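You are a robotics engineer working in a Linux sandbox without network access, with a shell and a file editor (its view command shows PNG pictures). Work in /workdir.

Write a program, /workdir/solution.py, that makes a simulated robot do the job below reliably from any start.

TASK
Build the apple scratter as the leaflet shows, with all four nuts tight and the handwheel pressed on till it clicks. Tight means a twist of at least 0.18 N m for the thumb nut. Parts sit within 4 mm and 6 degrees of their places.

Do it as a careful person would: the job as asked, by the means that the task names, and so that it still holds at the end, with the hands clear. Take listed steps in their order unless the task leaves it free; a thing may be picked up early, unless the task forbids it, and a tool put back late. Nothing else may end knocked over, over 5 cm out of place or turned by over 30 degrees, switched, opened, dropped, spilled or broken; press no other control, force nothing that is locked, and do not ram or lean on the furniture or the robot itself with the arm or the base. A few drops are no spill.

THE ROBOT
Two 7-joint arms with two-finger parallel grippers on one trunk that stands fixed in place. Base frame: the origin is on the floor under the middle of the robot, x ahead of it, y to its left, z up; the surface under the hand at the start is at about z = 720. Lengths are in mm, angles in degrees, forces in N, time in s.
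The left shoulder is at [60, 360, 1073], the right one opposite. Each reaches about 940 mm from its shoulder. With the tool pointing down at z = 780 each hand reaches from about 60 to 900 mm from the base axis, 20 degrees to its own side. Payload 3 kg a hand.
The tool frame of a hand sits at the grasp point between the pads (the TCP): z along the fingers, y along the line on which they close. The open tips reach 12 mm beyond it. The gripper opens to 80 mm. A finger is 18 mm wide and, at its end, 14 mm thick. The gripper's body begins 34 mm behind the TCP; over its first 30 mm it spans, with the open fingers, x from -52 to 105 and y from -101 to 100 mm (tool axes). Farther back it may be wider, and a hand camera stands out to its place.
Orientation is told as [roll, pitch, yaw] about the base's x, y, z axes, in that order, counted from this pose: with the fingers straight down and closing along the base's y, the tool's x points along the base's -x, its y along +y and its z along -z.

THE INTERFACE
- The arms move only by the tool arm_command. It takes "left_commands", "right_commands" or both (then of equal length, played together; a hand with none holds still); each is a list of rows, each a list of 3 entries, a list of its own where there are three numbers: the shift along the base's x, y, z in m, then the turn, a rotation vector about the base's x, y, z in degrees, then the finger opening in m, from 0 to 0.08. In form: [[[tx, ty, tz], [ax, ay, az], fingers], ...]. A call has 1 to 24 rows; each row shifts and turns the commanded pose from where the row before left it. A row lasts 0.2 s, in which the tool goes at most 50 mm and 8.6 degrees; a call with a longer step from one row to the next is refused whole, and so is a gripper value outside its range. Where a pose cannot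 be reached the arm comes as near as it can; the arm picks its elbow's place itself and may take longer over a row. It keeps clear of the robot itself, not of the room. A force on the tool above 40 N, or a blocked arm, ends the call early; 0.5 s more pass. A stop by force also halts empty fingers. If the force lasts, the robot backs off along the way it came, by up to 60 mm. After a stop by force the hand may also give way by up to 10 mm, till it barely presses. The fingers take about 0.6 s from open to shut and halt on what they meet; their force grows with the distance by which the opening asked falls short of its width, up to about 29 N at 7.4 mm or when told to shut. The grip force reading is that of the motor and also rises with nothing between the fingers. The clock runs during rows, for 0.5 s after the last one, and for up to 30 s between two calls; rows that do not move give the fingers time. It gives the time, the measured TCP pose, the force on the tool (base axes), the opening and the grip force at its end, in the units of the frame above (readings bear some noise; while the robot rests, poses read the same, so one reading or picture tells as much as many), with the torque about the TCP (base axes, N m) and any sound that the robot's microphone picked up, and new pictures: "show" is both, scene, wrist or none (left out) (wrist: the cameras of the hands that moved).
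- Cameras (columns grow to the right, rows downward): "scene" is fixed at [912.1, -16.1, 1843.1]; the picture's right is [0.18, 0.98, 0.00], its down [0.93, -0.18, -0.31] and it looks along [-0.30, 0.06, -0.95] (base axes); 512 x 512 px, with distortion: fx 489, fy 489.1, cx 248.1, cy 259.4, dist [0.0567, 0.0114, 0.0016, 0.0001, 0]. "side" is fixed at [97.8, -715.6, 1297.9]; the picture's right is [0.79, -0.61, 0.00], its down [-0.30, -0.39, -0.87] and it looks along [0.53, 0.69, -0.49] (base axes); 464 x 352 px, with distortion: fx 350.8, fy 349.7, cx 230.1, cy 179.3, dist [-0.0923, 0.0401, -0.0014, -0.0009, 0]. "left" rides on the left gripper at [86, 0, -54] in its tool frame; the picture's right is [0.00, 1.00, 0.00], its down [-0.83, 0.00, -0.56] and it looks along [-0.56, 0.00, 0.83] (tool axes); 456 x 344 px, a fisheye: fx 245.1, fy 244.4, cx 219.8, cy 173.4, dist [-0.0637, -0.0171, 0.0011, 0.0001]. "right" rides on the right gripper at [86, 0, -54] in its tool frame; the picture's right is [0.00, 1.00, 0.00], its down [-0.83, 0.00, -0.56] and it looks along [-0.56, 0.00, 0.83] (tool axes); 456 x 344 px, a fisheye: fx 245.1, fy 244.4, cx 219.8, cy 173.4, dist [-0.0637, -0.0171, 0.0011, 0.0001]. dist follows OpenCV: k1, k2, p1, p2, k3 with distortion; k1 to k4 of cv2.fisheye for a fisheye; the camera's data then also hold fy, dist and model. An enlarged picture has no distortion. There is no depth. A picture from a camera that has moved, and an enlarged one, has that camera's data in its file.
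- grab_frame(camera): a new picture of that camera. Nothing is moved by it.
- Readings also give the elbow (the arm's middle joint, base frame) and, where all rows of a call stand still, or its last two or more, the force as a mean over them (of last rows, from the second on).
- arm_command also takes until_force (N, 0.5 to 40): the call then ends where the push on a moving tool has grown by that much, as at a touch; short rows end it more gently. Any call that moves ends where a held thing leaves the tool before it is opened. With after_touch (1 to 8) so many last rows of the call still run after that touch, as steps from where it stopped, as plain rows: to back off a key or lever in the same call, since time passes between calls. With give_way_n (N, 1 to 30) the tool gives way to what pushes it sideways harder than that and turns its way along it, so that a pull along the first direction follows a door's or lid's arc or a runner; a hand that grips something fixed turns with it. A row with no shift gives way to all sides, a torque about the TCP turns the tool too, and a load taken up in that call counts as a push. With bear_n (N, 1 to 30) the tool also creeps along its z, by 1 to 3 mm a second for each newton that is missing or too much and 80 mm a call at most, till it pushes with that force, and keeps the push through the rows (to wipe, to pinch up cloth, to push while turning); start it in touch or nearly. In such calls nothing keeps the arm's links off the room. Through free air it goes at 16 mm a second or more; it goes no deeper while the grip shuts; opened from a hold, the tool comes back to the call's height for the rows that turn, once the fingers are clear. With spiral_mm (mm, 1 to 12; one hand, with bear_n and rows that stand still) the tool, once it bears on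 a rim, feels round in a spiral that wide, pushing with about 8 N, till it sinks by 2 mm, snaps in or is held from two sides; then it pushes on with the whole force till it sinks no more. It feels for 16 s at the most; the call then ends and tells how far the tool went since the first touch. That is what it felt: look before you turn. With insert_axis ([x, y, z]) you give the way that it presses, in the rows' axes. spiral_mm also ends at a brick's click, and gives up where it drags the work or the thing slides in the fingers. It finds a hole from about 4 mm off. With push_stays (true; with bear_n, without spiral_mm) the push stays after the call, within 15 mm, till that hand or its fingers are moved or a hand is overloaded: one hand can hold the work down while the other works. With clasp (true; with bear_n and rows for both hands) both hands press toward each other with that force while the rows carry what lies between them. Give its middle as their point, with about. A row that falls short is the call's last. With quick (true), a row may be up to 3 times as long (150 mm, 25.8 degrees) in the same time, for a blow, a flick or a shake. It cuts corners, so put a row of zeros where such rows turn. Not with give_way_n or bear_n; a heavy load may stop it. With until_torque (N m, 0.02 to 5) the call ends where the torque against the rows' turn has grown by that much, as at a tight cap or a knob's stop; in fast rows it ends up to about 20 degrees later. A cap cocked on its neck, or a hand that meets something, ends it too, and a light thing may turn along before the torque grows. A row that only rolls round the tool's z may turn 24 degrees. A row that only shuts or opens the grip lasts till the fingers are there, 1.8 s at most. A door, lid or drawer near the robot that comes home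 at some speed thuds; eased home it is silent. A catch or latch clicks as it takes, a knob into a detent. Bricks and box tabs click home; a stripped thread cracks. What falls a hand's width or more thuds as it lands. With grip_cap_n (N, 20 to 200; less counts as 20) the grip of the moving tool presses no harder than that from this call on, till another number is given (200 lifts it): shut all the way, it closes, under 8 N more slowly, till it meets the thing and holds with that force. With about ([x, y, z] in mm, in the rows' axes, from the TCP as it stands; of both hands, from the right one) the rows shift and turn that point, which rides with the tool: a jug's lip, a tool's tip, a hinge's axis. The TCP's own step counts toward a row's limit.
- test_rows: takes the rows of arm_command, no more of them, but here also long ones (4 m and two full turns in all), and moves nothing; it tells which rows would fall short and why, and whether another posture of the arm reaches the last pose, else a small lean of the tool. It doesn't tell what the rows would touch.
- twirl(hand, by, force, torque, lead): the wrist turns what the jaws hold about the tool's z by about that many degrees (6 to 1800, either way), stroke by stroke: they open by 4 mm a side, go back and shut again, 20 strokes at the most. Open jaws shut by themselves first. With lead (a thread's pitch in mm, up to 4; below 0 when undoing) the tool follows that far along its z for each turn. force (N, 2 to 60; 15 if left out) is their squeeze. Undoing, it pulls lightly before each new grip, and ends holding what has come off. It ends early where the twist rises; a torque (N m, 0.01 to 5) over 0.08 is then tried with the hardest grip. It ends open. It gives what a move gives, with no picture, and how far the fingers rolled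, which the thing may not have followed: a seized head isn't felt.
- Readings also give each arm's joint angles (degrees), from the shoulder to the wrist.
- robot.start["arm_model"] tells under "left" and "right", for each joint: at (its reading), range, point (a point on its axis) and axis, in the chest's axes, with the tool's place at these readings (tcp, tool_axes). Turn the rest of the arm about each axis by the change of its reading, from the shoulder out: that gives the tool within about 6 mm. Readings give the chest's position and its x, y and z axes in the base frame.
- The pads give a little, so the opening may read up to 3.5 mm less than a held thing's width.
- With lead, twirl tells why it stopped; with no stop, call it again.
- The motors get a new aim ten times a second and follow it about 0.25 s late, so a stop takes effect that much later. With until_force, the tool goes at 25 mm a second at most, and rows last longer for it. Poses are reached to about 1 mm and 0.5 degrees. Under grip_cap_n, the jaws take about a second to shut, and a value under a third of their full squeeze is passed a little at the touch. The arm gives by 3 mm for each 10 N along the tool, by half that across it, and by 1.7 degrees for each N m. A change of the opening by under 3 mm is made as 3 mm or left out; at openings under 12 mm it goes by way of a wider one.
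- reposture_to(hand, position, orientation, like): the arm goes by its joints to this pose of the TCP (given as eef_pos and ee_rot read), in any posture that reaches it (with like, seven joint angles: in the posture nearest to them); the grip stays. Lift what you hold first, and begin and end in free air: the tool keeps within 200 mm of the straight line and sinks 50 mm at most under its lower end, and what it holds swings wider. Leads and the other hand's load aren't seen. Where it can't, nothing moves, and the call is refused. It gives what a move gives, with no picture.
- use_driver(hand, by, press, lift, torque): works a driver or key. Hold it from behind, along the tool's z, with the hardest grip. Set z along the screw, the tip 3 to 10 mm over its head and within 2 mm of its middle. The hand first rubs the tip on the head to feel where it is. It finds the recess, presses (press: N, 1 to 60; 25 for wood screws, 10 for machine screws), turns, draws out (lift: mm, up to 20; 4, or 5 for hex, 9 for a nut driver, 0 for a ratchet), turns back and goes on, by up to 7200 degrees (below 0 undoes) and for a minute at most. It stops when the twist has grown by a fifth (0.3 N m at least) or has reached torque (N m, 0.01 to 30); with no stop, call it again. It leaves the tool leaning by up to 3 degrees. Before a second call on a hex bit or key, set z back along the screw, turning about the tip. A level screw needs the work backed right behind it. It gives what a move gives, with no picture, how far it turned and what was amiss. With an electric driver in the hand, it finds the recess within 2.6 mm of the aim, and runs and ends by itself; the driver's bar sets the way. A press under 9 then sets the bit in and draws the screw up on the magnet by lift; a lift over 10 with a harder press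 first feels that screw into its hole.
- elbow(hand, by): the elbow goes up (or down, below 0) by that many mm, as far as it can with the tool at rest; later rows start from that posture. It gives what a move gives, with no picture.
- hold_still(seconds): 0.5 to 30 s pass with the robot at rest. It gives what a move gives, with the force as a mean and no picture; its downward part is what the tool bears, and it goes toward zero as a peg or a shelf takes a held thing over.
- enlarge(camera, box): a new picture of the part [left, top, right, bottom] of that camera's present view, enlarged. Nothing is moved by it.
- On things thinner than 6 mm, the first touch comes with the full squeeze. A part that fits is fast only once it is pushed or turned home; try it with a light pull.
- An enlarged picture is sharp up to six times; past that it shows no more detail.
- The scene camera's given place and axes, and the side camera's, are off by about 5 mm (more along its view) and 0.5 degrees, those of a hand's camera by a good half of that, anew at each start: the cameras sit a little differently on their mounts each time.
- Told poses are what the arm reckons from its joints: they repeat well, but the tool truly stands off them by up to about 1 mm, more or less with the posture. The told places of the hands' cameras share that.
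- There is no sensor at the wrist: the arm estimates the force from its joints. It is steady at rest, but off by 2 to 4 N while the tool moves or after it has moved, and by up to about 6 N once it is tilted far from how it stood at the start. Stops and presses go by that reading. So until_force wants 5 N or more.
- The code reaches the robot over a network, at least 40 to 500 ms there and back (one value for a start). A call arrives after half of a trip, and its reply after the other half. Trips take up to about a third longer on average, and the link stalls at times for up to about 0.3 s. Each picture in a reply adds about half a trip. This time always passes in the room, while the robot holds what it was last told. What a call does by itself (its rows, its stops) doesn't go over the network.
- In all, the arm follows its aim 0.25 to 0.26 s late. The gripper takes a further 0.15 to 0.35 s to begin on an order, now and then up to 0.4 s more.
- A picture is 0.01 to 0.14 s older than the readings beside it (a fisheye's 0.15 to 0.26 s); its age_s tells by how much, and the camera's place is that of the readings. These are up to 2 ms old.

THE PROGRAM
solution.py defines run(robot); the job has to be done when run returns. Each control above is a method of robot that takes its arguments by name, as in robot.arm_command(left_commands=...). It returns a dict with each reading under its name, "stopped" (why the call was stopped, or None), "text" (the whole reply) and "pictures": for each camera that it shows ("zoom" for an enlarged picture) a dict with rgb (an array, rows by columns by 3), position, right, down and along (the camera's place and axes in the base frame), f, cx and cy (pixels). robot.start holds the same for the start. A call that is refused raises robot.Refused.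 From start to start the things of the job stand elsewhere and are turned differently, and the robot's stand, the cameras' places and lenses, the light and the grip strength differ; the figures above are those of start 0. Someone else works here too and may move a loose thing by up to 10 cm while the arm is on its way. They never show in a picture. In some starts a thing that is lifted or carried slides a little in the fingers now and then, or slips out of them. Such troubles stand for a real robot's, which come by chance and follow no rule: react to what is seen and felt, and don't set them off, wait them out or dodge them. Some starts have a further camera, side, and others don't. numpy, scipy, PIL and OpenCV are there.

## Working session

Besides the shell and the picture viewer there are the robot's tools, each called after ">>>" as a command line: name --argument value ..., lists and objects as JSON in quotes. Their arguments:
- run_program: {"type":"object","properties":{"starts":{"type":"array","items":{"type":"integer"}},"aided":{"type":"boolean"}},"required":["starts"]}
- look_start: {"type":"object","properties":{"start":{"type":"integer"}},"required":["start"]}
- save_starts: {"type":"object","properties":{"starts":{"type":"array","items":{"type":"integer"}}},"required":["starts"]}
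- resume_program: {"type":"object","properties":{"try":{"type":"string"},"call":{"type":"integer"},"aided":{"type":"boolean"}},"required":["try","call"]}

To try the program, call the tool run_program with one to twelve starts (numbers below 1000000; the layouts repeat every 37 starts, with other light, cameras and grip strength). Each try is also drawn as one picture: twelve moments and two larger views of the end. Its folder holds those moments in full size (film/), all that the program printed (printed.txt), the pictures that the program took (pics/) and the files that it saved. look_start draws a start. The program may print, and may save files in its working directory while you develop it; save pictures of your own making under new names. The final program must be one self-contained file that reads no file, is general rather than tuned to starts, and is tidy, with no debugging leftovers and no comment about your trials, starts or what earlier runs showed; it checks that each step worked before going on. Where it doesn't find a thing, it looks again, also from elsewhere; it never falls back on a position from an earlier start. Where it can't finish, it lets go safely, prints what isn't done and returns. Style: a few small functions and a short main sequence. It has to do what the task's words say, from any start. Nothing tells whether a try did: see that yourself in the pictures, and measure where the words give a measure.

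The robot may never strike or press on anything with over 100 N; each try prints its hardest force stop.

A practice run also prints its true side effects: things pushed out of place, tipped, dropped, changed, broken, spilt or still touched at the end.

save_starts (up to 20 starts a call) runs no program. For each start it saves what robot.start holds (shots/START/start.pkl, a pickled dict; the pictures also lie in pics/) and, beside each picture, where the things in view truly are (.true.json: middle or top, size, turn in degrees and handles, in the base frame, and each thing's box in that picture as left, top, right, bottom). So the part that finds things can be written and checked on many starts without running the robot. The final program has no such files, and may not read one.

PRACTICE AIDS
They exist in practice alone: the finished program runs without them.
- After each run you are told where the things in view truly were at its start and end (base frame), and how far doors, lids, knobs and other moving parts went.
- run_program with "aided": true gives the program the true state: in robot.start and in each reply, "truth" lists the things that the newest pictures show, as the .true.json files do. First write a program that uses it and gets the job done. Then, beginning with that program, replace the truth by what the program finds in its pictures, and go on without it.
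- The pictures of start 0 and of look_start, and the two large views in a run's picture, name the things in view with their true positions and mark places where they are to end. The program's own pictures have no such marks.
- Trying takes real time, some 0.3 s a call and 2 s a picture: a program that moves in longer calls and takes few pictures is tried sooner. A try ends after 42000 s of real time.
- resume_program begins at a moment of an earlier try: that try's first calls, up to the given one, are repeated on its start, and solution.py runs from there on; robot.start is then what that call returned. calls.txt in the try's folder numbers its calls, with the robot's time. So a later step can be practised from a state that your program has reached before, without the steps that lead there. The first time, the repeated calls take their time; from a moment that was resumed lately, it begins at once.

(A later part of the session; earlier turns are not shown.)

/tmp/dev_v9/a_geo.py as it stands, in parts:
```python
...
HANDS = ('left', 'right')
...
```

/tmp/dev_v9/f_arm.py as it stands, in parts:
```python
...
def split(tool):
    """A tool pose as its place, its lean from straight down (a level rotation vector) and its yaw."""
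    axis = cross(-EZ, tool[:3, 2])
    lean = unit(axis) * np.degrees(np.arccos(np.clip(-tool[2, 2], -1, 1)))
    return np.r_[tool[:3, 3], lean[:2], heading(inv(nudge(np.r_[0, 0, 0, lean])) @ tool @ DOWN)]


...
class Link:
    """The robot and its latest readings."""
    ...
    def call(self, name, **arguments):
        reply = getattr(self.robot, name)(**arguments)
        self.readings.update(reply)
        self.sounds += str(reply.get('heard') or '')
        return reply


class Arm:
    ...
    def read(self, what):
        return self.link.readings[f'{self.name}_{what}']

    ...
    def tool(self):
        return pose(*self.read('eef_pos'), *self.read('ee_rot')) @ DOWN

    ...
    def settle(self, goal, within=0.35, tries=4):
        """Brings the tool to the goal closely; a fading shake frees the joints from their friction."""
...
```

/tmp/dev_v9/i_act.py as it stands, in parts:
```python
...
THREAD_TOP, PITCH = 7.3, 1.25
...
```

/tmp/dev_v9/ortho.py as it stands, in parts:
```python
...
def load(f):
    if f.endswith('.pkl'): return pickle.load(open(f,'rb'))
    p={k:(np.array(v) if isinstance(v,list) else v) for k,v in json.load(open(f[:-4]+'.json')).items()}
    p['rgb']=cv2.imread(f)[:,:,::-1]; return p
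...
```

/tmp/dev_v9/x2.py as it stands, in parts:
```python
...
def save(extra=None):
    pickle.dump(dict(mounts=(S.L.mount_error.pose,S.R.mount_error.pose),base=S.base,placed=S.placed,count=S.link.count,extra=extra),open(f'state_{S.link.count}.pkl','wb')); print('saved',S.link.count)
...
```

```bash
cd /workdir; ls runs/038_start124 runs/038_start124/film; python3 -c "
from PIL import Image
import glob
for f in sorted(glob.glob('runs/038_start124/film/*'))[-4:]: print(f, Image.open(f).size)
"; cat /tmp/p6.py; cat /tmp/s3.py; cat dev/xlog.py dev/xres.py
```

```text
runs/038_start124:
calls.txt
film
film.png
pics
printed.txt
solution.py

runs/038_start124/film:
00_0s.png
01_49s.png
02_118s.png
03_264s.png
04_409s.png
05_627s.png
06_865s.png
07_1065s.png
08_1313s.png
09_1808s.png
10_2233s.png
11_2715s.png
runs/038_start124/film/08_1313s.png (640, 400)
runs/038_start124/film/09_1808s.png (640, 400)
runs/038_start124/film/10_2233s.png (640, 400)
runs/038_start124/film/11_2715s.png (640, 400)
exec(open('/workdir/dev/dv.py').read()); exec(open('/workdir/dev/xtruth.py').read())
arms=fake_arms()
def desc(m):
    h=m.hold
    if h is None: return f'DRAG {m.part.kind}({m.part.pose[0,3]:.0f},{m.part.pose[1,3]:.0f}){m.arm.name[0]} {m.score:.1f} by {(m.goal-m.part.pose)[:2,3].round()} tool {show(m.tool@DOWN)}'
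    return f'{m.part.kind}({m.part.pose[0,3]:.0f},{m.part.pose[1,3]:.0f}){m.arm.name[0]} {m.score:.1f}'+''.join(f' {k}{v:.0f}' for k,v in (('l',h.lean),('o',h.aside),('c',h.cant),('t',h.turn)) if v)+(' spoke' if h.width==7.4 else '')
def plan(b,moves=None):
    t=time.time(); line=''; n=0; worst=0
    try:
      while len(b.built)<16 and n<30:
        t1=time.time(); m=next_move(arms,b); n+=1; worst=max(worst,time.time()-t1)
        b.loose.remove(m.part)
        if moves is not None: moves.append((m._replace(arm=m.arm.name),b.copy()))
        if m.seat is None:
            b.loose.append(Part(m.part.kind,settled(m.part.shape,m.goal))); line+=f' @{len(b.built)}[{desc(m)}]' if m.score<5 or len(b.built) or m.hold is None else f' {m.part.kind[0]}'
        else:
            b.built.append((m.part.kind,m.seat))
            if m.score<2: line+=f' FIT[{desc(m)}]'
    except Trouble as e: line+=f' TROUBLE {e}'
    return line+f' {time.time()-t:.0f}s/{worst:.0f}'
if __name__=='__main__' and sys.argv[0].endswith('p6.py'):
  for i in map(int,sys.argv[1:]):
    moves=[]; print(i,plan(bench_of(i),moves),flush=True)
    pickle.dump([(m.arm,m.part.kind,m.part.pose,m.hold and tuple(m.hold),m.tool,m.goal,m.seat,b.base,b.built,[(p.kind,p.pose) for p in b.loose],[(p.kind,p.pose) for p in b.fixed]) for m,b in moves],open(f'/tmp/moves{i}.pkl','wb'))
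import re,glob,sys
for f in sorted(glob.glob(f'/workdir/runs/{sys.argv[1]}_start*/log.txt')):
    L=open(f).read().split('\n'); run=f.split('/')[-2].split('start')[1]
    for i,l in enumerate(L):
        if 'TROUBLE' in l and 'no way' not in l:
            mv=[x for x in L[:i] if re.search(r'\] (FIT|STAGE|DRAG|TIGHTEN)',x)][-1:]
            mv=re.sub(r'tool \(.*?\) |score |open ','',mv[0].split('] ',1)[1]) if mv else ''
            mv=re.sub(r'\.\d','',re.sub(r' to \(.*','',mv))
            at=re.search(r' at (\[.*\])',L[i-1]); nxt=[]
            for x in L[i+1:]:
                if 'FOUND' in x: break
                if 'BEST' in x: nxt.append(re.sub(r'(\d)\.\d(?=[ )])',r'\1',x.split('BEST ')[1]))
            print(run,l.split()[0][1:],mv[:80],'|',l.split('TROUBLE in ')[1][:44].replace(' hand was stopped: stopped in row',' LOST'),at and re.sub(r'\.\d','',at[1]),'->',*nxt)


import pickle, time, sys, traceback
import warnings; warnings.simplefilter('ignore')
np.set_printoptions(suppress=True,precision=2,linewidth=220)
_log=open('log.txt','w',buffering=1); _S=dict(n=0,calls=0,t=0,link=None,arms=None,bench=None)
def log(*a): print(f'[{_S["calls"]} {_S["t"]:.0f}s]',*a,file=_log)
def show(m): return '(%.1f %.1f %.1f | %.1f %.1f %.1f)'%(*m[:3,3],*Rotation.from_matrix(m[:3,:3]).as_euler('xyz',degrees=True))
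def draw(view,items,others=(),label=''):
    im=(255*(view.rgb[:,:,::-1]/255)**.75).astype(np.uint8).copy()
    for e in gather([view],items,others,2):
        w=e.nearest(np.zeros(e.count),max(0.4,e.pixel))[1]
        for q,k in zip(view.project(e.points),w):
            cv2.circle(im,(int(q[0]*16),int(q[1]*16)),12,(255,255,0) if k>.4 else (255,0,255),-1,cv2.LINE_AA,4)
    cv2.putText(im,label,(3,14),0,.45,(0,255,255))
    return im
_call=Link.call
def _logged(self,name,**a):
    try: r=_call(self,name,**a)
    except self.robot.Refused as e: log('REFUSED',name,str(e)[:200]); raise
    _S['calls']+=1; _S['t']=r.get('time_s',_S['t'])
    if 'bear_n' in a: h='left' if 'left_commands' in a else 'right'; log('      BEAR',r.get(h+'_eef_pos'),r.get(h+'_force'),' '.join(l for l in r['text'].split('\n') if 'first touch' in l or 'spiral' in l)[:260])
    if name not in('enlarge','test_rows') and (r.get('stopped') or r.get('heard')):
        h='left' if 'left_commands' in a or a.get('hand')=='left' else 'right'
        log('     ',name,'in',[f.name for f in traceback.extract_stack()[-5:-1] if f.name not in('send','go','w')][-2:],'STOP',str(r.get('stopped'))[:160],'heard',r.get('heard'),'F',r.get(h+'_force'),'T',r.get(h+'_ft_torque'),'at',r.get(h+'_eef_pos'))
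    if name=='test_rows' and 'every row' not in r['text']: log('      test_rows',r['text'][:200])
    return r
Link.call=_logged
_refine=refine
def refine(views,items,others=(),mounts=(),rounds=(1.0,0.5)):
    before=[i.pose.copy() for i in items]
    _refine(views,items,others,mounts,rounds)
    f=sys._getframe(1); who=f.f_code.co_name
    if who in('fit_turned','best_fit','judged','fit_tumbled'): return
    if who=='feel':
        L=f.f_locals
        if (L['x'],L['z'])!=SLIDES[-1][0]: return
        items=[L['item'] if L['item'].match>L['best'].match+L['margin'] else L['best']]; before=[L['tool']]; who+=' gap %.1f'%L['arm'].read('finger_gap')
    if who=='sight': before=[single(f.f_locals['part'].kind,f.f_locals['part'].pose,FLAT).pose]
    if who=='size_up': who='aim'; before=[f.f_locals['bench'].base,before[-1]]
    _S['n']+=1
    log(f'   #{_S["n"]} {who}',*[f'{as_step(inv(b)@i.pose)} m={i.match:.2f}/{i.seen:.2f}' for b,i in zip(before,items)],*[as_step(m.pose) for m in mounts])
    if len(views)==1: cv2.imwrite(f'd{_S["n"]:03d}.jpg',draw(views[0],items[-1:] if who.startswith('feel') else items,others,f'{_S["n"]} {who}'),[1,88])
def _wrap(name,before=None,after=None):
    real=globals()[name]
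    def w(*a,**k):
        if before: before(*a,**k)
        try: r=real(*a,**k)
        except Trouble as e:
            if not getattr(e,'seen',0): e.seen=1; log('TROUBLE in',name,e); _state()
            raise
        if after: after(r,*a,**k)
        return r
    globals()[name]=w
def _state():
    b,arms=_S['bench'],_S['arms']
    if b: pickle.dump(dict(base=b.base,built=b.built,thread=b.thread,loose=[(p.kind,p.pose) for p in b.loose],fixed=[(p.kind,p.pose) for p in b.fixed],mounts=[a.mount_error.pose for a in arms],shifts=[a.shifts for a in arms],openings=[a.opening for a in arms]),open(f'state_{_S["calls"]}.pkl','wb'))
def _co(arms,bench,m):
    _S.update(arms=arms,bench=bench); _state()
    if m.hold is None: return log(f'DRAG {m.part.kind} {m.arm.name} score {m.score:.1f} from {show(m.part.pose)} tool {show(m.tool@DOWN)} to {show(m.goal)}')
    log(f'{"FIT" if m.seat is not None else "STAGE"} {m.part.kind} {m.arm.name} score {m.score:.1f} from {show(m.part.pose)} tool {show(m.tool@DOWN)} open {m.hold.opening:.0f} l{m.hold.lean:.0f} o{m.hold.aside:.0f} c{m.hold.cant:.0f} t{m.hold.turn} to {show(m.goal)}')
_wrap('carry_out',_co)
_wrap('tighten',lambda arms,b:(_state(),log('TIGHTEN',b.built[-1][1][:2,3],[window(a,b,b.built[-1][1]) for a in arms])))
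_wrap('nut_height',after=lambda r,*a:log('      height %.2f'%r))
_wrap('off_seat',after=lambda r,arm,b,seat:log('      off seat',as_step(inv(b.base@seat)@arm.tool@arm.load.grip),'F',arm.read('force')))
_wrap('close_in',after=lambda r,arms,d:log('      close_in',d,[round(float(np.dot(a.read('force'),a.way)),1) for a in arms]))
def _fl(b):
    _S['bench']=b; log('FOUND',b.missing(),'built',len(b.built),'base',show(b.base),' '.join(f'{p.kind}({p.pose[0,3]:.0f},{p.pose[1,3]:.0f},{heading(p.pose):.0f})' for p in b.loose+b.fixed))
def _keep(views): return [dict(picture={**v.lens,'rgb':np.uint8(v.rgb)},mount=v.mount_error.pose,own=[w for _,w in v.own],shares=v.shares and len(views)<4 and {k:np.uint8(255*s) for k,s in v.shares.items()}) for v in views]
_wrap('first_survey',lambda arms:_S.update(arms=arms),after=lambda r,arms:_fl(r))
_wrap('survey',after=lambda r,arms,b,k:_fl(b))
def _gs(r,b,kind,views):
    _S['bench']=b; _state(); log('GUESSES',kind,' '.join(f'{g.score:.2f}({g.place[0,3]:.0f},{g.place[1,3]:.0f},{g.place[2,3]-TABLE:.0f},{tilt(g.look.rest):.0f})' for g in r[:7]))
    pickle.dump(_keep(views),open(f'views_{_S["calls"]}.pkl','wb'))
_wrap('guesses',after=_gs)
def _bf(r,b,kind,gs,views):
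    log('BEST',kind,show(r.where),'m=%.2f/%.2f'%(r.match,r.seen)); pickle.dump(_keep(views),open(f'close_{_S["calls"]}.pkl','wb'))
    ims=[cv2.resize(draw(v,[r],b.bodies(),kind),(340,340)) for v in views]; cv2.imwrite(f'best_{_S["calls"]}.jpg',np.hstack(ims))
_wrap('best_fit',after=_bf)
_st=Arm.straighten
def _st2(self):
    j=self.read('joint angles')[2]; t=self.tool; _st(self)
    if abs(j)>25 and t[2,3]<1000 or abs(self.read('joint angles')[2])>10 or self.off(t)>5: log('      drift %.0f -> %.0f'%(j,self.read('joint angles')[2]),'z %.0f'%t[2,3],np.round(self.read('joint angles')),self.posture(t).joints.round())
Arm.straighten=_st2
for _n in ('next_move','lay_down','park','travel','pick','drag'): _wrap(_n)
_run=run
def run(robot):
    t=time.process_time()
    try: _run(robot)
    except Exception as e: log('CRASH',traceback.format_exc()); print('CRASH',repr(e)[:100])
    log('END cpu %.0f'%(time.process_time()-t))


def resumed(robot):
    name=open('/tmp/res.txt').read().strip(); st=pickle.load(open(f'/workdir/runs/{name}.pkl','rb'))
    s0=pickle.load(open(f'/workdir/shots/{name.split("/")[0].split("start")[1]}/start.pkl','rb'))
    class R:
        start={**s0,**{k:v for k,v in robot.start.items() if k!='pictures'}}
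        def __getattr__(s,k): return getattr(robot,k)
    link=Link(R()); link.call('hold_still',seconds=0.5); arms=[Arm(link,n) for n in HANDS]
    for a,m,s,o in zip(arms,st['mounts'],st['shifts'],st['openings']): a.mount_error.pose,a.shifts,a.opening=m,s,o
    b=Bench(st['base'],st['built'],[Part(*p) for p in st['loose']],[Part(*p) for p in st['fixed']]); b.thread=st['thread']
    _S.update(arms=arms,bench=b); return arms,b
```

```bash
cd /workdir; python3 -c "
from PIL import Image, ImageDraw
import glob
W=Image.new('RGB',(640*3,400*4))
for k,d in enumerate(sorted(glob.glob('runs/038_start*'))):
    f=sorted(glob.glob(d+'/film/*'))[-1]; im=Image.open(f).convert('RGB'); ImageDraw.Draw(im).text((5,380),d,fill='red'); W.paste(im,(640*(k%3),400*(k//3)))
W.save('/tmp/m38.png')
"; grep -n "twirl" runs/038_start124/calls.txt | head -60 | cut -c1-260
```

```text
644:644 1319.3 s twirl
646:646 1329.9 s twirl
648:648 1340.5 s twirl
650:650 1351.1 s twirl
652:652 1372.6 s twirl
654:654 1392.8 s twirl
656:656 1404.7 s twirl
658:658 1423.9 s twirl
660:660 1444.0 s twirl
662:662 1462.1 s twirl
720:720 1628.0 s twirl
722:722 1638.6 s twirl
724:724 1649.2 s twirl
726:726 1659.8 s twirl
728:728 1676.9 s twirl
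788:788 1848.1 s twirl
790:790 1858.7 s twirl
792:792 1869.3 s twirl
794:794 1889.3 s twirl
796:796 1901.3 s twirl
798:798 1922.3 s twirl
800:800 1943.7 s twirl
803:803 1966.8 s twirl
805:805 1988.3 s twirl
807:807 2009.6 s twirl
809:809 2029.9 s twirl
876:876 2221.8 s twirl
878:878 2233.2 s twirl
880:880 2253.0 s twirl
882:882 2264.1 s twirl
884:884 2275.2 s twirl
886:886 2287.5 s twirl
888:888 2299.6 s twirl
890:890 2311.3 s twirl
892:892 2330.6 s twirl
894:894 2341.8 s twirl
896:896 2353.6 s twirl
898:898 2365.3 s twirl
900:900 2386.1 s twirl
902:902 2414.6 s twirl
904:904 2444.7 s twirl
955:955 2552.1 s twirl
957:957 2563.8 s twirl
959:959 2579.7 s twirl
```

View /tmp/m38.png

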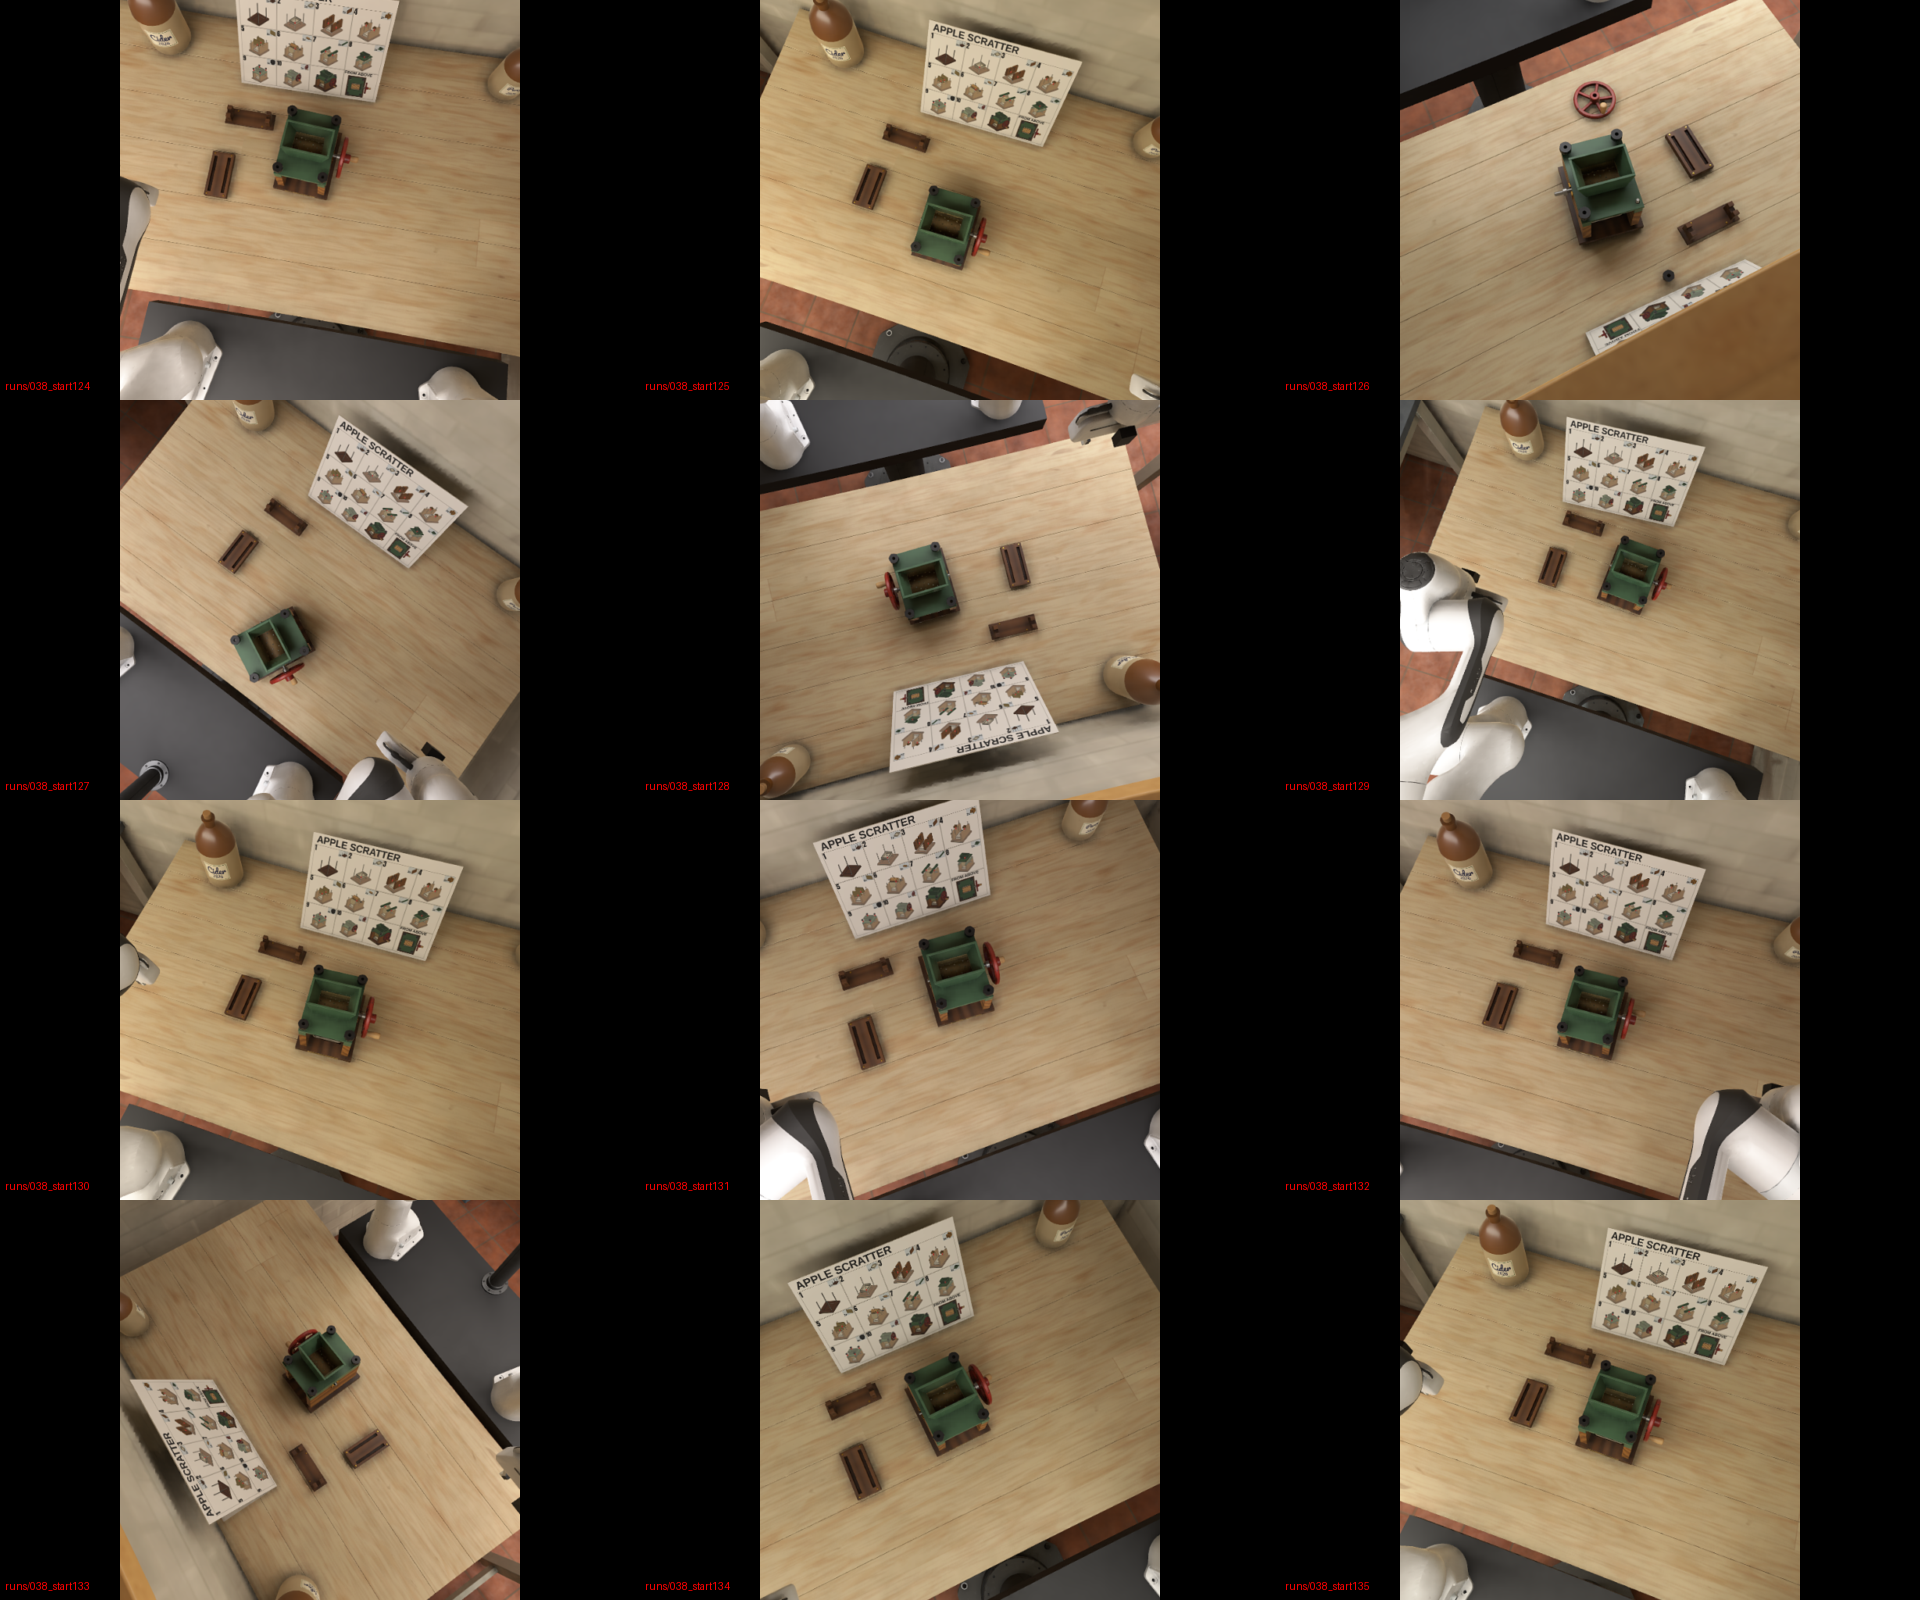

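```bash
cd /workdir; cat /tmp/t1.py; cat runs/039_start126/printed.txt | cut -c1-400 | head -40; for s in 124 125 126 127 128 129 130 131 132 133 134 135; do python3 - <<E
L=[l.split() for l in open('runs/038_start$s/calls.txt') if l[0].isdigit()]
out=[];last=-9
for a,b in zip(L,L[1:]):
    if b[3]=='twirl':
        if int(b[0])-last>6: out.append('|'+b[0]+':')
        out.append('%.0f'%(float(b[1])-float(a[1]))); last=int(b[0])
print($s,*out)
E
done; head -3 runs/038_start124/calls.txt
```

```text
def run(robot):
    s = robot.start
    print({k: v for k, v in s.items() if k not in ('pictures', 'arm_model', 'truth')})
    hand = min(('left', 'right'), key=lambda h: s[h + '_eef_pos'][2])
    for k in range(8):
        r = robot.twirl(hand=hand, by=60, lead=1.25, torque=0.3)
        print(k, r['time_s'], r['stopped'], r[hand + '_eef_pos'], r[hand + '_ee_rot'], r[hand + '_force'], r[hand + '_ft_torque'], r['text'].split('\n')[0][:300])
{'stopped': 'the grip shut on nothing', 'text': 'time_s: 1657.2\nleft_eef_pos: [400.6, 480.4, 1080.3]\nleft_ee_rot: [-0.2, 0.0, 0.0]\nleft_force: [1.3, 1.0, 0.6]\nleft_mean force: [1.29, 1.06, 0.55]\nleft_ft_torque: [0.03, 0.16, -0.06]\nleft_finger_gap: 79.5\nleft_grip_force: 0.0\nleft_joint angles: [-19.4, -33.9, -0.2, 149.9, 0.1, 64.1, -19.5]\nleft_elbow: [-42.0, 324.0, 1380.9]\nright_eef_pos: [
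0 1659.4 the jaws are shut, and hold nothing [745.6, 5.8, 906.0] [-0.4, -0.2, -141.1] [-0.1, -2.0, 0.7] [0.13, 0.02, 0.02] time_s: 1659.4
1 1661.7 the jaws are shut, and hold nothing [745.6, 5.8, 906.0] [-0.4, -0.2, -141.1] [-0.1, -2.1, 0.6] [0.14, 0.02, 0.02] time_s: 1661.7
2 1663.9 the jaws are shut, and hold nothing [745.6, 5.8, 906.0] [-0.4, -0.2, -141.1] [-0.1, -2.0, 0.7] [0.13, 0.03, 0.02] time_s: 1663.9
3 1666.2 the jaws are shut, and hold nothing [745.6, 5.8, 906.0] [-0.4, -0.2, -141.1] [-0.1, -2.0, 0.8] [0.13, 0.03, 0.01] time_s: 1666.2
4 1668.4 the jaws are shut, and hold nothing [745.6, 5.8, 906.0] [-0.4, -0.2, -141.1] [-0.2, -2.0, 0.8] [0.13, 0.02, 0.01] time_s: 1668.4
5 1670.6 the jaws are shut, and hold nothing [745.6, 5.8, 906.0] [-0.4, -0.2, -141.1] [-0.1, -2.0, 0.8] [0.13, 0.02, 0.02] time_s: 1670.6
6 1672.8 the jaws are shut, and hold nothing [745.6, 5.8, 906.0] [-0.4, -0.2, -141.1] [0.0, -1.9, 0.6] [0.12, 0.03, 0.02] time_s: 1672.8
7 1675.1 the jaws are shut, and hold nothing [745.6, 5.8, 906.0] [-0.4, -0.2, -141.1] [-0.1, -2.0, 0.8] [0.13, 0.02, 0.02] time_s: 1675.1
124 |644: 6 7 7 7 18 16 8 15 16 14 |720: 7 7 7 7 13 |788: 7 7 7 16 8 17 17 17 18 17 16 |876: 7 8 16 8 7 8 8 8 15 8 8 8 17 25 27 |955: 8 8 12
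125 |815: 7 7 7 14 |878: 7 7 7 15 |944: 6 7 7 15 |1071: 7 7 7 15
126 |707: 7 7 7 7 46 2 4 2 2 2 2 2 2 2 2 2 2 2 2 2 2 2 2 2 2 2 2 2 2 2 2 2 2 2 2 2 2 2 2 2 |798: 13 |855: 6 7 7 16 13 |911: 7 7 7 7 8 16 16
127 |676: 7 7 7 15 |740: 7 7 6 15 |813: 7 7 6 7 15 |884: 7 7 7 7 13
128 |710: 7 7 7 7 17 13 |779: 7 7 7 8 14 |855: 7 7 7 8 16 |925: 7 7 7 7 14
129 |720: 7 7 7 13 |783: 7 7 7 14 |847: 7 7 7 7 13 |918: 7 7 7 15
130 |751: 7 7 7 7 13 |818: 7 7 7 17 16 8 16 |891: 7 7 7 17 15 |957: 7 7 7 16 8 8 8 16 13
131 |726: 7 7 7 7 8 13 |793: 7 7 7 16 17 12 |863: 7 7 7 7 15 13 |938: 7 7 17 17 12
132 |711: 7 7 7 13 |840: 7 7 7 7 14 |907: 7 7 7 16 8 7 8 13 |980: 7 15
133 |688: 7 7 7 7 17 13 |751: 7 7 7 15 |816: 7 7 7 13 |873: 7 7 7 17 17 17 13
134 |710: 7 7 7 16 13 |773: 7 7 7 15 |841: 7 7 7 7 14 |912: 7 7 7 7 7 16 14
135 |693: 7 7 7 8 17 16 13 |813: 7 7 7 15 |877: 7 7 7 17 12 |936: 7 7 7 16 17 8 17 8 8 17 15
1 2.8 s arm_command
2 4.1 s reposture_to
3 6.3 s arm_command
```

>>> save_starts --starts '[124,126]'

```text
shots/124: start.pkl, pics/000_scene.true.json, pics/000_right.true.json, pics/000_left.true.json, pics/000_side.true.json
shots/126: start.pkl, pics/000_scene.true.json, pics/000_right.true.json, pics/000_left.true.json, pics/000_side.true.json
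```

```bash
cd /workdir; sed -n 615,668p runs/038_start124/calls.txt | awk '{printf "%s:%s:%s ", $1,$2,$4}'; echo; cat build.sh; cat > dev/xt2.py <<'E'


def run(robot):
    import pickle
    np.set_printoptions(suppress=True,precision=2,linewidth=220)
    s0=pickle.load(open('/workdir/shots/%s/start.pkl'%open('/tmp/res.txt').read().strip(),'rb'))
    class R:
        start={**s0,**{k:v for k,v in robot.start.items() if k!='pictures'}}
        def __getattr__(s,k): return getattr(robot,k)
    link=Link(R()); arms=[Arm(link,n) for n in HANDS]
    arm=min(arms,key=lambda a:a.tool[2,3]); arm.opening=34; home=arm.tool
    out=open('log.txt','w',buffering=1)
    def truth():
        r=link.call('grab_frame',camera='scene'); T=r['truth']
        return [(t['name'],t.get('middle',t.get('top')),t.get('turn')) for t in T if 'base' in t['name'] or 'nut' in t['name'] and t.get('middle',t.get('top'))[2]>850]
    print(arm.name,arm.read('eef_pos'),arm.read('ee_rot'),arm.read('joint angles'),truth(),file=out)
    for k in range(14):
        r=link.call('twirl',hand=arm.name,by=60,lead=PITCH,torque=0.3)
        print(k,r['time_s'],r['stopped'],{k:v for k,v in r.items() if k.startswith(arm.name) and 'elbow' not in k or not k.startswith(('left','right','chest','text','pic','truth','stopped','time'))},file=out)
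        print('   ',[l for l in r['text'].split('\n') if not l.startswith(('left','right','chest','time'))],truth(),file=out)
        if 'torque asked' in str(r['stopped']): break
        arm.settle(home,1.0)
E
echo 124 > /tmp/res.txt; ./build.sh dev/xt2.py; python3 -c "
import json;print(json.load(open('shots/124/pics/000_scene.true.json')))" | cut -c1-700
```

```text
615:1213.2:arm_command 616:1213.3:grab_frame 617:1215.8:arm_command 618:1218.1:arm_command 619:1220.3:arm_command 620:1222.6:arm_command 621:1222.7:grab_frame 622:1225.2:arm_command 623:1227.5:arm_command 624:1229.2:arm_command 625:1229.3:enlarge 626:1230.9:arm_command 627:1232.3:arm_command 628:1237.0:arm_command 629:1237.1:enlarge 630:1244.3:arm_command 631:1246.6:arm_command 632:1253.4:arm_command 633:1260.1:arm_command 634:1267.1:arm_command 635:1267.2:enlarge 636:1274.4:arm_command 637:1281.3:arm_command 638:1288.3:arm_command 639:1295.2:arm_command 640:1295.3:enlarge 641:1302.5:arm_command 642:1309.2:arm_command 643:1312.8:arm_command 644:1319.3:twirl 645:1323.1:arm_command 646:1329.9:twirl 647:1333.7:arm_command 648:1340.5:twirl 649:1344.3:arm_command 650:1351.1:twirl 651:1355.0:arm_command 652:1372.6:twirl 653:1376.6:arm_command 654:1392.8:twirl 655:1396.8:arm_command 656:1404.7:twirl 657:1408.5:arm_command 658:1423.9:twirl 659:1427.9:arm_command 660:1444.0:twirl 661:1448.1:arm_command 662:1462.1:twirl 663:1465.1:arm_command 664:1465.2:enlarge 665:1467.1:arm_command 666:1470.8:arm_command 667:1476.2:arm_command 668:1478.0:arm_command 
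#!/bin/bash
# build.sh [extra files]: concatenates the modules
cd /workdir; cat dev/[a-w]_*.py "$@" > solution.py; python3 -m py_compile solution.py
{'time_s': 0.0, 'things': [{'name': 'scratter base', 'centre': [626.0, 111.0, 801.0], 'size': [164.0, 210.0, 161.0], 'yaw': -92.0, 'tilt': 0, 'foot_top_z': [720.0, 881.0], 'box': [203, 147, 289, 261]}, {'name': 'pulp dish', 'centre': [674.0, 580.0, 735.0], 'size': [85.0, 125.0, 30.0], 'yaw': -40.0, 'tilt': 0, 'foot_top_z': [720.0, 750.0]}, {'name': 'oak cheek', 'centre': [582.0, 233.0, 770.0], 'size': [20.0, 190.0, 100.0], 'yaw': -92.0, 'tilt': 0, 'foot_top_z': [720.0, 820.0], 'box': [174, 168, 206, 261]}, {'name': 'top rail', 'centre': [383.0, -54.0, 731.0], 'size': [20.0, 190.0, 22.0], 'yaw': -92.0, 'tilt': 0, 'foot_top_z': [720.0, 742.0], 'box': [289, 283, 314, 369]}, {'name': 'bronze bus
```

```bash
cd /workdir; python3 - <<'E'
s=open('dev/xt2.py').read()
s=s.replace("(t['name'],t.get('middle',t.get('top')),t.get('turn')) for t in T if 'base' in t['name'] or 'nut' in t['name'] and t.get('middle',t.get('top'))[2]>850","(t['name'],t['centre'],t.get('yaw')) for t in (T['things'] if isinstance(T,dict) else T) if 'base' in t['name'] or 'nut' in t['name'] and t['centre'][2]>850")
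open('dev/xt2.py','w').write(s)
E
./build.sh dev/xt2.py
```

```text
(no output)
```

>>> resume_program --try "038_start124" --call 643 --aided true

```text
start 124: the program ran to its end; ended at 1393 s after 19 calls; force stops 0; side effects: none; picture: runs/041_start124/film.png
truly, at the start (base frame, mm): scratter base middle [626.0, 111.0, 801.0], turned -92.0 degrees; pulp dish middle [674.0, 580.0, 735.0], turned -40.0 degrees; oak cheek middle [582.0, 233.0, 770.0], turned -92.0 degrees; top rail middle [383.0, -54.0, 731.0], turned -92.0 degrees; bronze bush middle [547.0, -50.0, 733.0], turned 40.0 degrees; oak cheek middle [554.0, 299.0, 770.0], turned 81.0 degrees; top rail middle [421.0, 103.0, 731.0], turned 2.0 degrees; bronze bush middle [374.0, -116.0, 733.0], turned 135.0 degrees; breast board middle [550.0, 400.0, 768.0], turned 0.0 degrees; breast board middle [550.0, 360.0, 768.0], turned 0.0 degrees; studded drum middle [741.0, 309.0, 758.0], turned 180.0 degrees; green hopper middle [573.0, -249.0, 751.0], turned -172.0 degrees; thumb nut middle [581.0, -105.0, 731.0], turned -99.0 degrees; thumb nut middle [809.0, -7.0, 731.0], turned 91.0 degrees; thumb nut middle [712.0, -50.0, 731.0], turned 94.0 degrees; thumb nut middle [800.0, 174.0, 731.0], turned -87.0 degrees
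truly, at the end (base frame, mm): scratter base middle [627.0, 111.0, 801.0], turned -92.0 degrees; pulp dish middle [628.0, 110.0, 750.0], turned -92.0 degrees; oak cheek middle [629.0, 170.0, 790.0], turned 88.0 degrees; top rail middle [629.0, 170.0, 851.0], turned 88.0 degrees; bronze bush middle [630.0, 170.0, 827.0], turned 88.0 degrees; oak cheek middle [625.0, 50.0, 790.0], turned -92.0 degrees; top rail middle [624.0, 51.0, 851.0], turned -92.0 degrees; bronze bush middle [625.0, 50.0, 827.0], turned -92.0 degrees; breast board middle [665.0, 109.0, 820.0], turned -92.0 degrees; breast board middle [590.0, 111.0, 820.0], turned -92.0 degrees; studded drum middle [627.0, 94.0, 833.0], turned 178.0 degrees; green hopper middle [628.0, 110.0, 893.0], turned -92.0 degrees; thumb nut middle [581.0, -105.0, 731.0], turned -99.0 degrees; thumb nut middle [341.0, 41.0, 731.0], turned -137.0 degrees; thumb nut middle [705.0, 48.0, 881.0], turned 134.0 degrees; thumb nut middle [640.0, -42.0, 731.0], turned 113.0 degrees
```

```bash
cd /workdir; cat runs/041_start124/log.txt | cut -c1-900
```

```text
right [705.2, 47.3, 892.8] [-0.3, 0.2, -136.5] [21.7, 52.1, 16.4, 67.1, -14.2, 62.5, -184.9] [('scratter base', [627.0, 111.0, 801.0], -92.0), ('thumb nut', [705.0, 48.0, 882.0], 42.0)]
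0 1319.5 None {'right_eef_pos': [705.1, 47.2, 892.9], 'right_ee_rot': [-0.3, -0.1, 163.2], 'right_force': [-1.9, 0.0, 0.2], 'right_mean force': [-2.5, -0.12, -0.19], 'right_ft_torque': [-0.03, -0.24, -0.02], 'right_finger_gap': 42.0, 'right_grip_force': 0.1, 'right_joint angles': [23.7, 51.6, 13.1, 67.3, -11.3, 62.1, -125.9], 'fingers rolled': 60.0, 'strokes': 1}
    ['fingers rolled: 60.0', 'strokes: 1'] [('scratter base', [627.0, 111.0, 801.0], -92.0), ('thumb nut', [705.0, 48.0, 882.0], -18.0)]
1 1330.3 None {'right_eef_pos': [705.3, 47.4, 892.5], 'right_ee_rot': [-0.1, 0.1, 163.5], 'right_force': [-2.6, 0.2, 0.4], 'right_mean force': [-2.52, -0.09, 0.31], 'right_ft_torque': [-0.04, -0.33, 0.08], 'right_finger_gap': 40.5, 'right_grip_force': 0.1, 'right_joint angles': [21.0, 52.4, 17.5, 66.9, -15.5, 62.8, -124.4], 'fingers rolled': 60.0, 'strokes': 1}
    ['fingers rolled: 60.0', 'strokes: 1'] [('scratter base', [627.0, 111.0, 801.0], -92.0), ('thumb nut', [705.0, 48.0, 881.0], -80.0)]
2 1341.1 None {'right_eef_pos': [704.5, 47.6, 892.4], 'right_ee_rot': [-0.4, -0.3, 163.5], 'right_force': [-1.1, -1.8, -0.5], 'right_mean force': [-1.34, -1.13, -0.61], 'right_ft_torque': [0.19, -0.17, 0.02], 'right_finger_gap': 41.5, 'right_grip_force': 0.0, 'right_joint angles': [20.3, 52.4, 18.4, 67.1, -15.8, 62.8, -124.3], 'fingers rolled': 60.0, 'strokes': 1}
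    ['fingers rolled: 60.0', 'strokes: 1'] [('scratter base', [627.0, 111.0, 801.0], -92.0), ('thumb nut', [705.0, 48.0, 881.0], -140.0)]
3 1352.3 None {'right_eef_pos': [704.6, 47.9, 892.7], 'right_ee_rot': [-0.1, -0.1, 163.7], 'right_force': [-2.4, -0.8, -0.7], 'right_mean force': [-2.43, -0.76, -0.76], 'right_ft_torque': [0.03, -0.22, 0.01], 'right_finger_gap': 42.0, 'right_grip_force': 0.1, 'right_joint angles': [20.2, 52.6, 18.9, 66.8, -16.6, 63.1, -124.1], 'fingers rolled': 60.0, 'strokes': 1}
    ['fingers rolled: 60.0', 'strokes: 1'] [('scratter base', [627.0, 111.0, 801.0], -92.0), ('thumb nut', [705.0, 48.0, 881.0], 160.0)]
4 1374.9 None {'right_eef_pos': [705.0, 47.2, 892.6], 'right_ee_rot': [-0.1, 0.0, 160.0], 'right_force': [-2.6, -0.2, -1.2], 'right_mean force': [-2.64, -0.57, -0.98], 'right_ft_torque': [-0.02, -0.28, 0.06], 'right_finger_gap': 40.2, 'right_grip_force': 0.0, 'right_joint angles': [18.7, 52.9, 21.2, 67.0, -18.8, 63.2, -119.4], 'fingers rolled': 60.0, 'strokes': 2}
    ['fingers rolled: 60.0', 'strokes: 2'] [('scratter base', [627.0, 111.0, 801.0], -92.0), ('thumb nut', [705.0, 48.0, 881.0], 136.0)]
5 1392.7 the twist at the wrist rose to the torque asked for {'right_eef_pos': [704.3, 47.4, 892.7], 'right_ee_rot': [-0.1, -0.1, -158.4], 'right_force': [-2.4, 0.2, -0.1], 'right_mean force': [-2.4, 0.3, -0.1], 'right_ft_torque': [-0.04, -0.28, 0.08], 'right_finger_gap': 42.2, 'right_grip_force': 0.1, 'right_joint angles': [14.7, 54.5, 27.9, 66.6, -24.8, 64.7, -158.6], 'fingers rolled': 21.0, 'strokes': 2}
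    ['fingers rolled: 21.0', 'strokes: 2', 'stopped: the twist at the wrist rose to the torque asked for'] [('scratter base', [627.0, 111.0, 801.0], -92.0), ('thumb nut', [705.0, 48.0, 881.0], 134.0)]
```

```bash
cd /workdir; echo 126 > /tmp/res.txt; sed -i 's/for k in range(14)/for k in range(3)/' dev/xt2.py; ./build.sh dev/xt2.py
```

```text
(no output)
```

>>> resume_program --try "038_start126" --call 714 --aided true

```text
start 126: the program ran to its end; ended at 1628 s after 3 calls; force stops 0; side effects: none; picture: runs/042_start126/film.png
truly, at the start (base frame, mm): scratter base middle [667.0, 72.0, 801.0], turned -94.0 degrees; pulp dish middle [524.0, 436.0, 735.0], turned 93.0 degrees; oak cheek middle [655.0, 199.0, 770.0], turned -95.0 degrees; top rail middle [711.0, -63.0, 731.0], turned -87.0 degrees; bronze bush middle [448.0, 2.0, 733.0], turned -166.0 degrees; oak cheek middle [645.0, 255.0, 770.0], turned 90.0 degrees; top rail middle [507.0, -203.0, 731.0], turned 148.0 degrees; bronze bush middle [465.0, -70.0, 733.0], turned -34.0 degrees; breast board middle [650.0, 350.0, 768.0], turned 0.0 degrees; breast board middle [650.0, 310.0, 768.0], turned 0.0 degrees; studded drum middle [841.0, 259.0, 758.0], turned 180.0 degrees; green hopper middle [686.0, -286.0, 751.0], turned -20.0 degrees; thumb nut middle [874.0, 43.0, 731.0], turned -82.0 degrees; thumb nut middle [796.0, -111.0, 731.0], turned -164.0 degrees; thumb nut middle [729.0, -134.0, 731.0], turned -44.0 degrees; thumb nut middle [819.0, -177.0, 731.0], turned -91.0 degrees
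truly, at the end (base frame, mm): scratter base middle [668.0, 73.0, 801.0], turned -95.0 degrees; pulp dish middle [668.0, 72.0, 750.0], turned -95.0 degrees; oak cheek middle [674.0, 132.0, 790.0], turned 85.0 degrees; top rail middle [674.0, 133.0, 851.0], turned -95.0 degrees; bronze bush middle [675.0, 133.0, 827.0], turned -95.0 degrees; oak cheek middle [663.0, 13.0, 790.0], turned -95.0 degrees; top rail middle [664.0, 13.0, 851.0], turned -95.0 degrees; bronze bush middle [664.0, 13.0, 827.0], turned 85.0 degrees; breast board middle [631.0, 76.0, 820.0], turned -95.0 degrees; breast board middle [707.0, 70.0, 820.0], turned -95.0 degrees; studded drum middle [668.0, 57.0, 833.0], turned 175.0 degrees; green hopper middle [669.0, 73.0, 893.0], turned 85.0 degrees; thumb nut middle [911.0, 118.0, 731.0], turned -83.0 degrees; thumb nut middle [743.0, 6.0, 881.0], turned -76.0 degrees; thumb nut middle [729.0, -134.0, 731.0], turned -44.0 degrees; thumb nut middle [819.0, -177.0, 731.0], turned -91.0 degrees
```

```bash
cd /workdir; cat runs/042_start126/log.txt | cut -c1-900
```

```text
right [743.7, 6.3, 891.7] [0.1, 0.1, -140.1] [12.8, 57.8, 26.7, 60.2, -24.5, 67.0, -181.9] [('scratter base', [668.0, 73.0, 801.0], -95.0), ('thumb nut', [743.0, 6.0, 881.0], -43.0)]
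0 1627.1 the twist at the wrist rose to the torque asked for {'right_eef_pos': [743.2, 5.9, 891.5], 'right_ee_rot': [0.0, 0.3, -150.0], 'right_force': [-1.0, -0.4, -0.4], 'right_mean force': [-0.81, -0.2, -0.49], 'right_ft_torque': [0.13, -0.12, 0.06], 'right_finger_gap': 42.3, 'right_grip_force': 0.0, 'right_joint angles': [13.2, 57.1, 25.7, 61.0, -23.4, 66.1, -172.4], 'stops so far': 2, 'fingers rolled': 38.0, 'strokes': 2}
    ['stops so far: 2', 'fingers rolled: 38.0', 'strokes: 2', 'stopped: the twist at the wrist rose to the torque asked for'] [('scratter base', [668.0, 73.0, 801.0], -95.0), ('thumb nut', [743.0, 6.0, 881.0], -76.0)]
```

```bash
cd /workdir; cat > dev/xt2.py <<'E'


def run(robot):
    import pickle
    np.set_printoptions(suppress=True,precision=2,linewidth=220)
    start,force=open('/tmp/res.txt').read().split()
    s0=pickle.load(open('/workdir/shots/%s/start.pkl'%start,'rb'))
    class R:
        start={**s0,**{k:v for k,v in robot.start.items() if k!='pictures'}}
        def __getattr__(s,k): return getattr(robot,k)
    link=Link(R()); arms=[Arm(link,n) for n in HANDS]
    arm=min(arms,key=lambda a:a.tool[2,3]); arm.opening=34; home=arm.tool
    out=open('log.txt','w',buffering=1)
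    def truth():
        r=link.call('grab_frame',camera='scene'); T=r['truth']
        return [(t['centre'],t.get('yaw')) for t in (T['things'] if isinstance(T,dict) else T) if 'base' in t['name'] or 'nut' in t['name'] and np.linalg.norm(t['centre']-home[:3,3])<30]
    print(arm.name,arm.read('eef_pos'),arm.read('ee_rot'),arm.read('joint angles'),truth(),file=out)
    tight=0
    for k in range(16):
        t=link.readings['time_s']
        r=link.call('twirl',hand=arm.name,by=60,lead=PITCH,torque=0.3,force=float(force))
        print(k,'%.0fs'%(r['time_s']-t),str(r['stopped'])[:40],r.get('fingers rolled'),r.get('strokes'),r.get('heard'),arm.read('eef_pos'),arm.read('ee_rot')[2],'j3',arm.read('joint angles')[2],truth(),file=out)
        tight+='torque asked' in str(r['stopped'])
        if tight>2: break
        arm.settle(home,1.0)
E
echo 124 60 > /tmp/res.txt; ./build.sh dev/xt2.py
```

```text
(no output)
```

>>> resume_program --try "038_start124" --call 875 --aided true

```text
start 124: the program ran to its end; ended at 2283 s after 15 calls; force stops 0; side effects: none; picture: runs/043_start124/film.png
truly, at the start (base frame, mm): scratter base middle [626.0, 111.0, 801.0], turned -92.0 degrees; pulp dish middle [674.0, 580.0, 735.0], turned -40.0 degrees; oak cheek middle [582.0, 233.0, 770.0], turned -92.0 degrees; top rail middle [383.0, -54.0, 731.0], turned -92.0 degrees; bronze bush middle [547.0, -50.0, 733.0], turned 40.0 degrees; oak cheek middle [554.0, 299.0, 770.0], turned 81.0 degrees; top rail middle [421.0, 103.0, 731.0], turned 2.0 degrees; bronze bush middle [374.0, -116.0, 733.0], turned 135.0 degrees; breast board middle [550.0, 400.0, 768.0], turned 0.0 degrees; breast board middle [550.0, 360.0, 768.0], turned 0.0 degrees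; studded drum middle [741.0, 309.0, 758.0], turned 180.0 degrees; green hopper middle [573.0, -249.0, 751.0], turned -172.0 degrees; thumb nut middle [581.0, -105.0, 731.0], turned -99.0 degrees; thumb nut middle [809.0, -7.0, 731.0], turned 91.0 degrees; thumb nut middle [712.0, -50.0, 731.0], turned 94.0 degrees; thumb nut middle [800.0, 174.0, 731.0], turned -87.0 degrees
truly, at the end (base frame, mm): scratter base middle [627.0, 112.0, 801.0], turned -93.0 degrees; pulp dish middle [627.0, 111.0, 750.0], turned -92.0 degrees; oak cheek middle [630.0, 171.0, 790.0], turned 87.0 degrees; top rail middle [630.0, 171.0, 851.0], turned 87.0 degrees; bronze bush middle [631.0, 171.0, 827.0], turned 87.0 degrees; oak cheek middle [624.0, 51.0, 790.0], turned -93.0 degrees; top rail middle [624.0, 52.0, 851.0], turned -93.0 degrees; bronze bush middle [624.0, 51.0, 827.0], turned -93.0 degrees; breast board middle [665.0, 109.0, 820.0], turned -93.0 degrees; breast board middle [590.0, 112.0, 820.0], turned -93.0 degrees; studded drum middle [627.0, 94.0, 833.0], turned 177.0 degrees; green hopper middle [628.0, 111.0, 893.0], turned -93.0 degrees; thumb nut middle [544.0, 56.0, 881.0], turned -60.0 degrees; thumb nut middle [709.0, 168.0, 881.0], turned 102.0 degrees; thumb nut middle [704.0, 49.0, 881.0], turned 129.0 degrees; thumb nut middle [549.0, 175.0, 881.0], turned 12.0 degrees
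```

```bash
cd /workdir; cat $(ls -d runs/*_start124 | tail -1)/log.txt | cut -c1-300; echo 124 15 > /tmp/res.txt
```

```text
left [707.0, 166.8, 892.5] [0.0, 0.3, -137.1] [18.5, 33.6, -2.1, 97.6, 1.2, 48.6, -121.1] [([626.0, 111.0, 801.0], -92.0), ([709.0, 168.0, 881.0], -111.0)]
0 7s None 60.0 1 None [706.4, 169.2, 891.9] 162.9 j3 17.3 [([626.0, 111.0, 801.0], -92.0), ([709.0, 168.0, 881.0], -176.0)]
1 6s None 60.0 1 None [705.9, 169.5, 892.9] 163.1 j3 23.5 [([626.0, 111.0, 801.0], -93.0), ([709.0, 168.0, 881.0], 129.0)]
2 15s the twist at the wrist rose to the torqu 41.0 2 None [708.2, 168.9, 893.2] -141.8 j3 15.4 [([626.0, 112.0, 801.0], -92.0), ([709.0, 168.0, 881.0], 106.0)]
3 13s the twist at the wrist rose to the torqu 2.0 2 None [706.3, 167.6, 892.1] -142.7 j3 15.9 [([626.0, 112.0, 801.0], -92.0), ([709.0, 168.0, 881.0], 104.0)]
4 13s the twist at the wrist rose to the torqu 1.0 2 None [706.5, 167.5, 891.8] -144.1 j3 16.5 [([627.0, 112.0, 801.0], -93.0), ([709.0, 168.0, 881.0], 102.0)]
```

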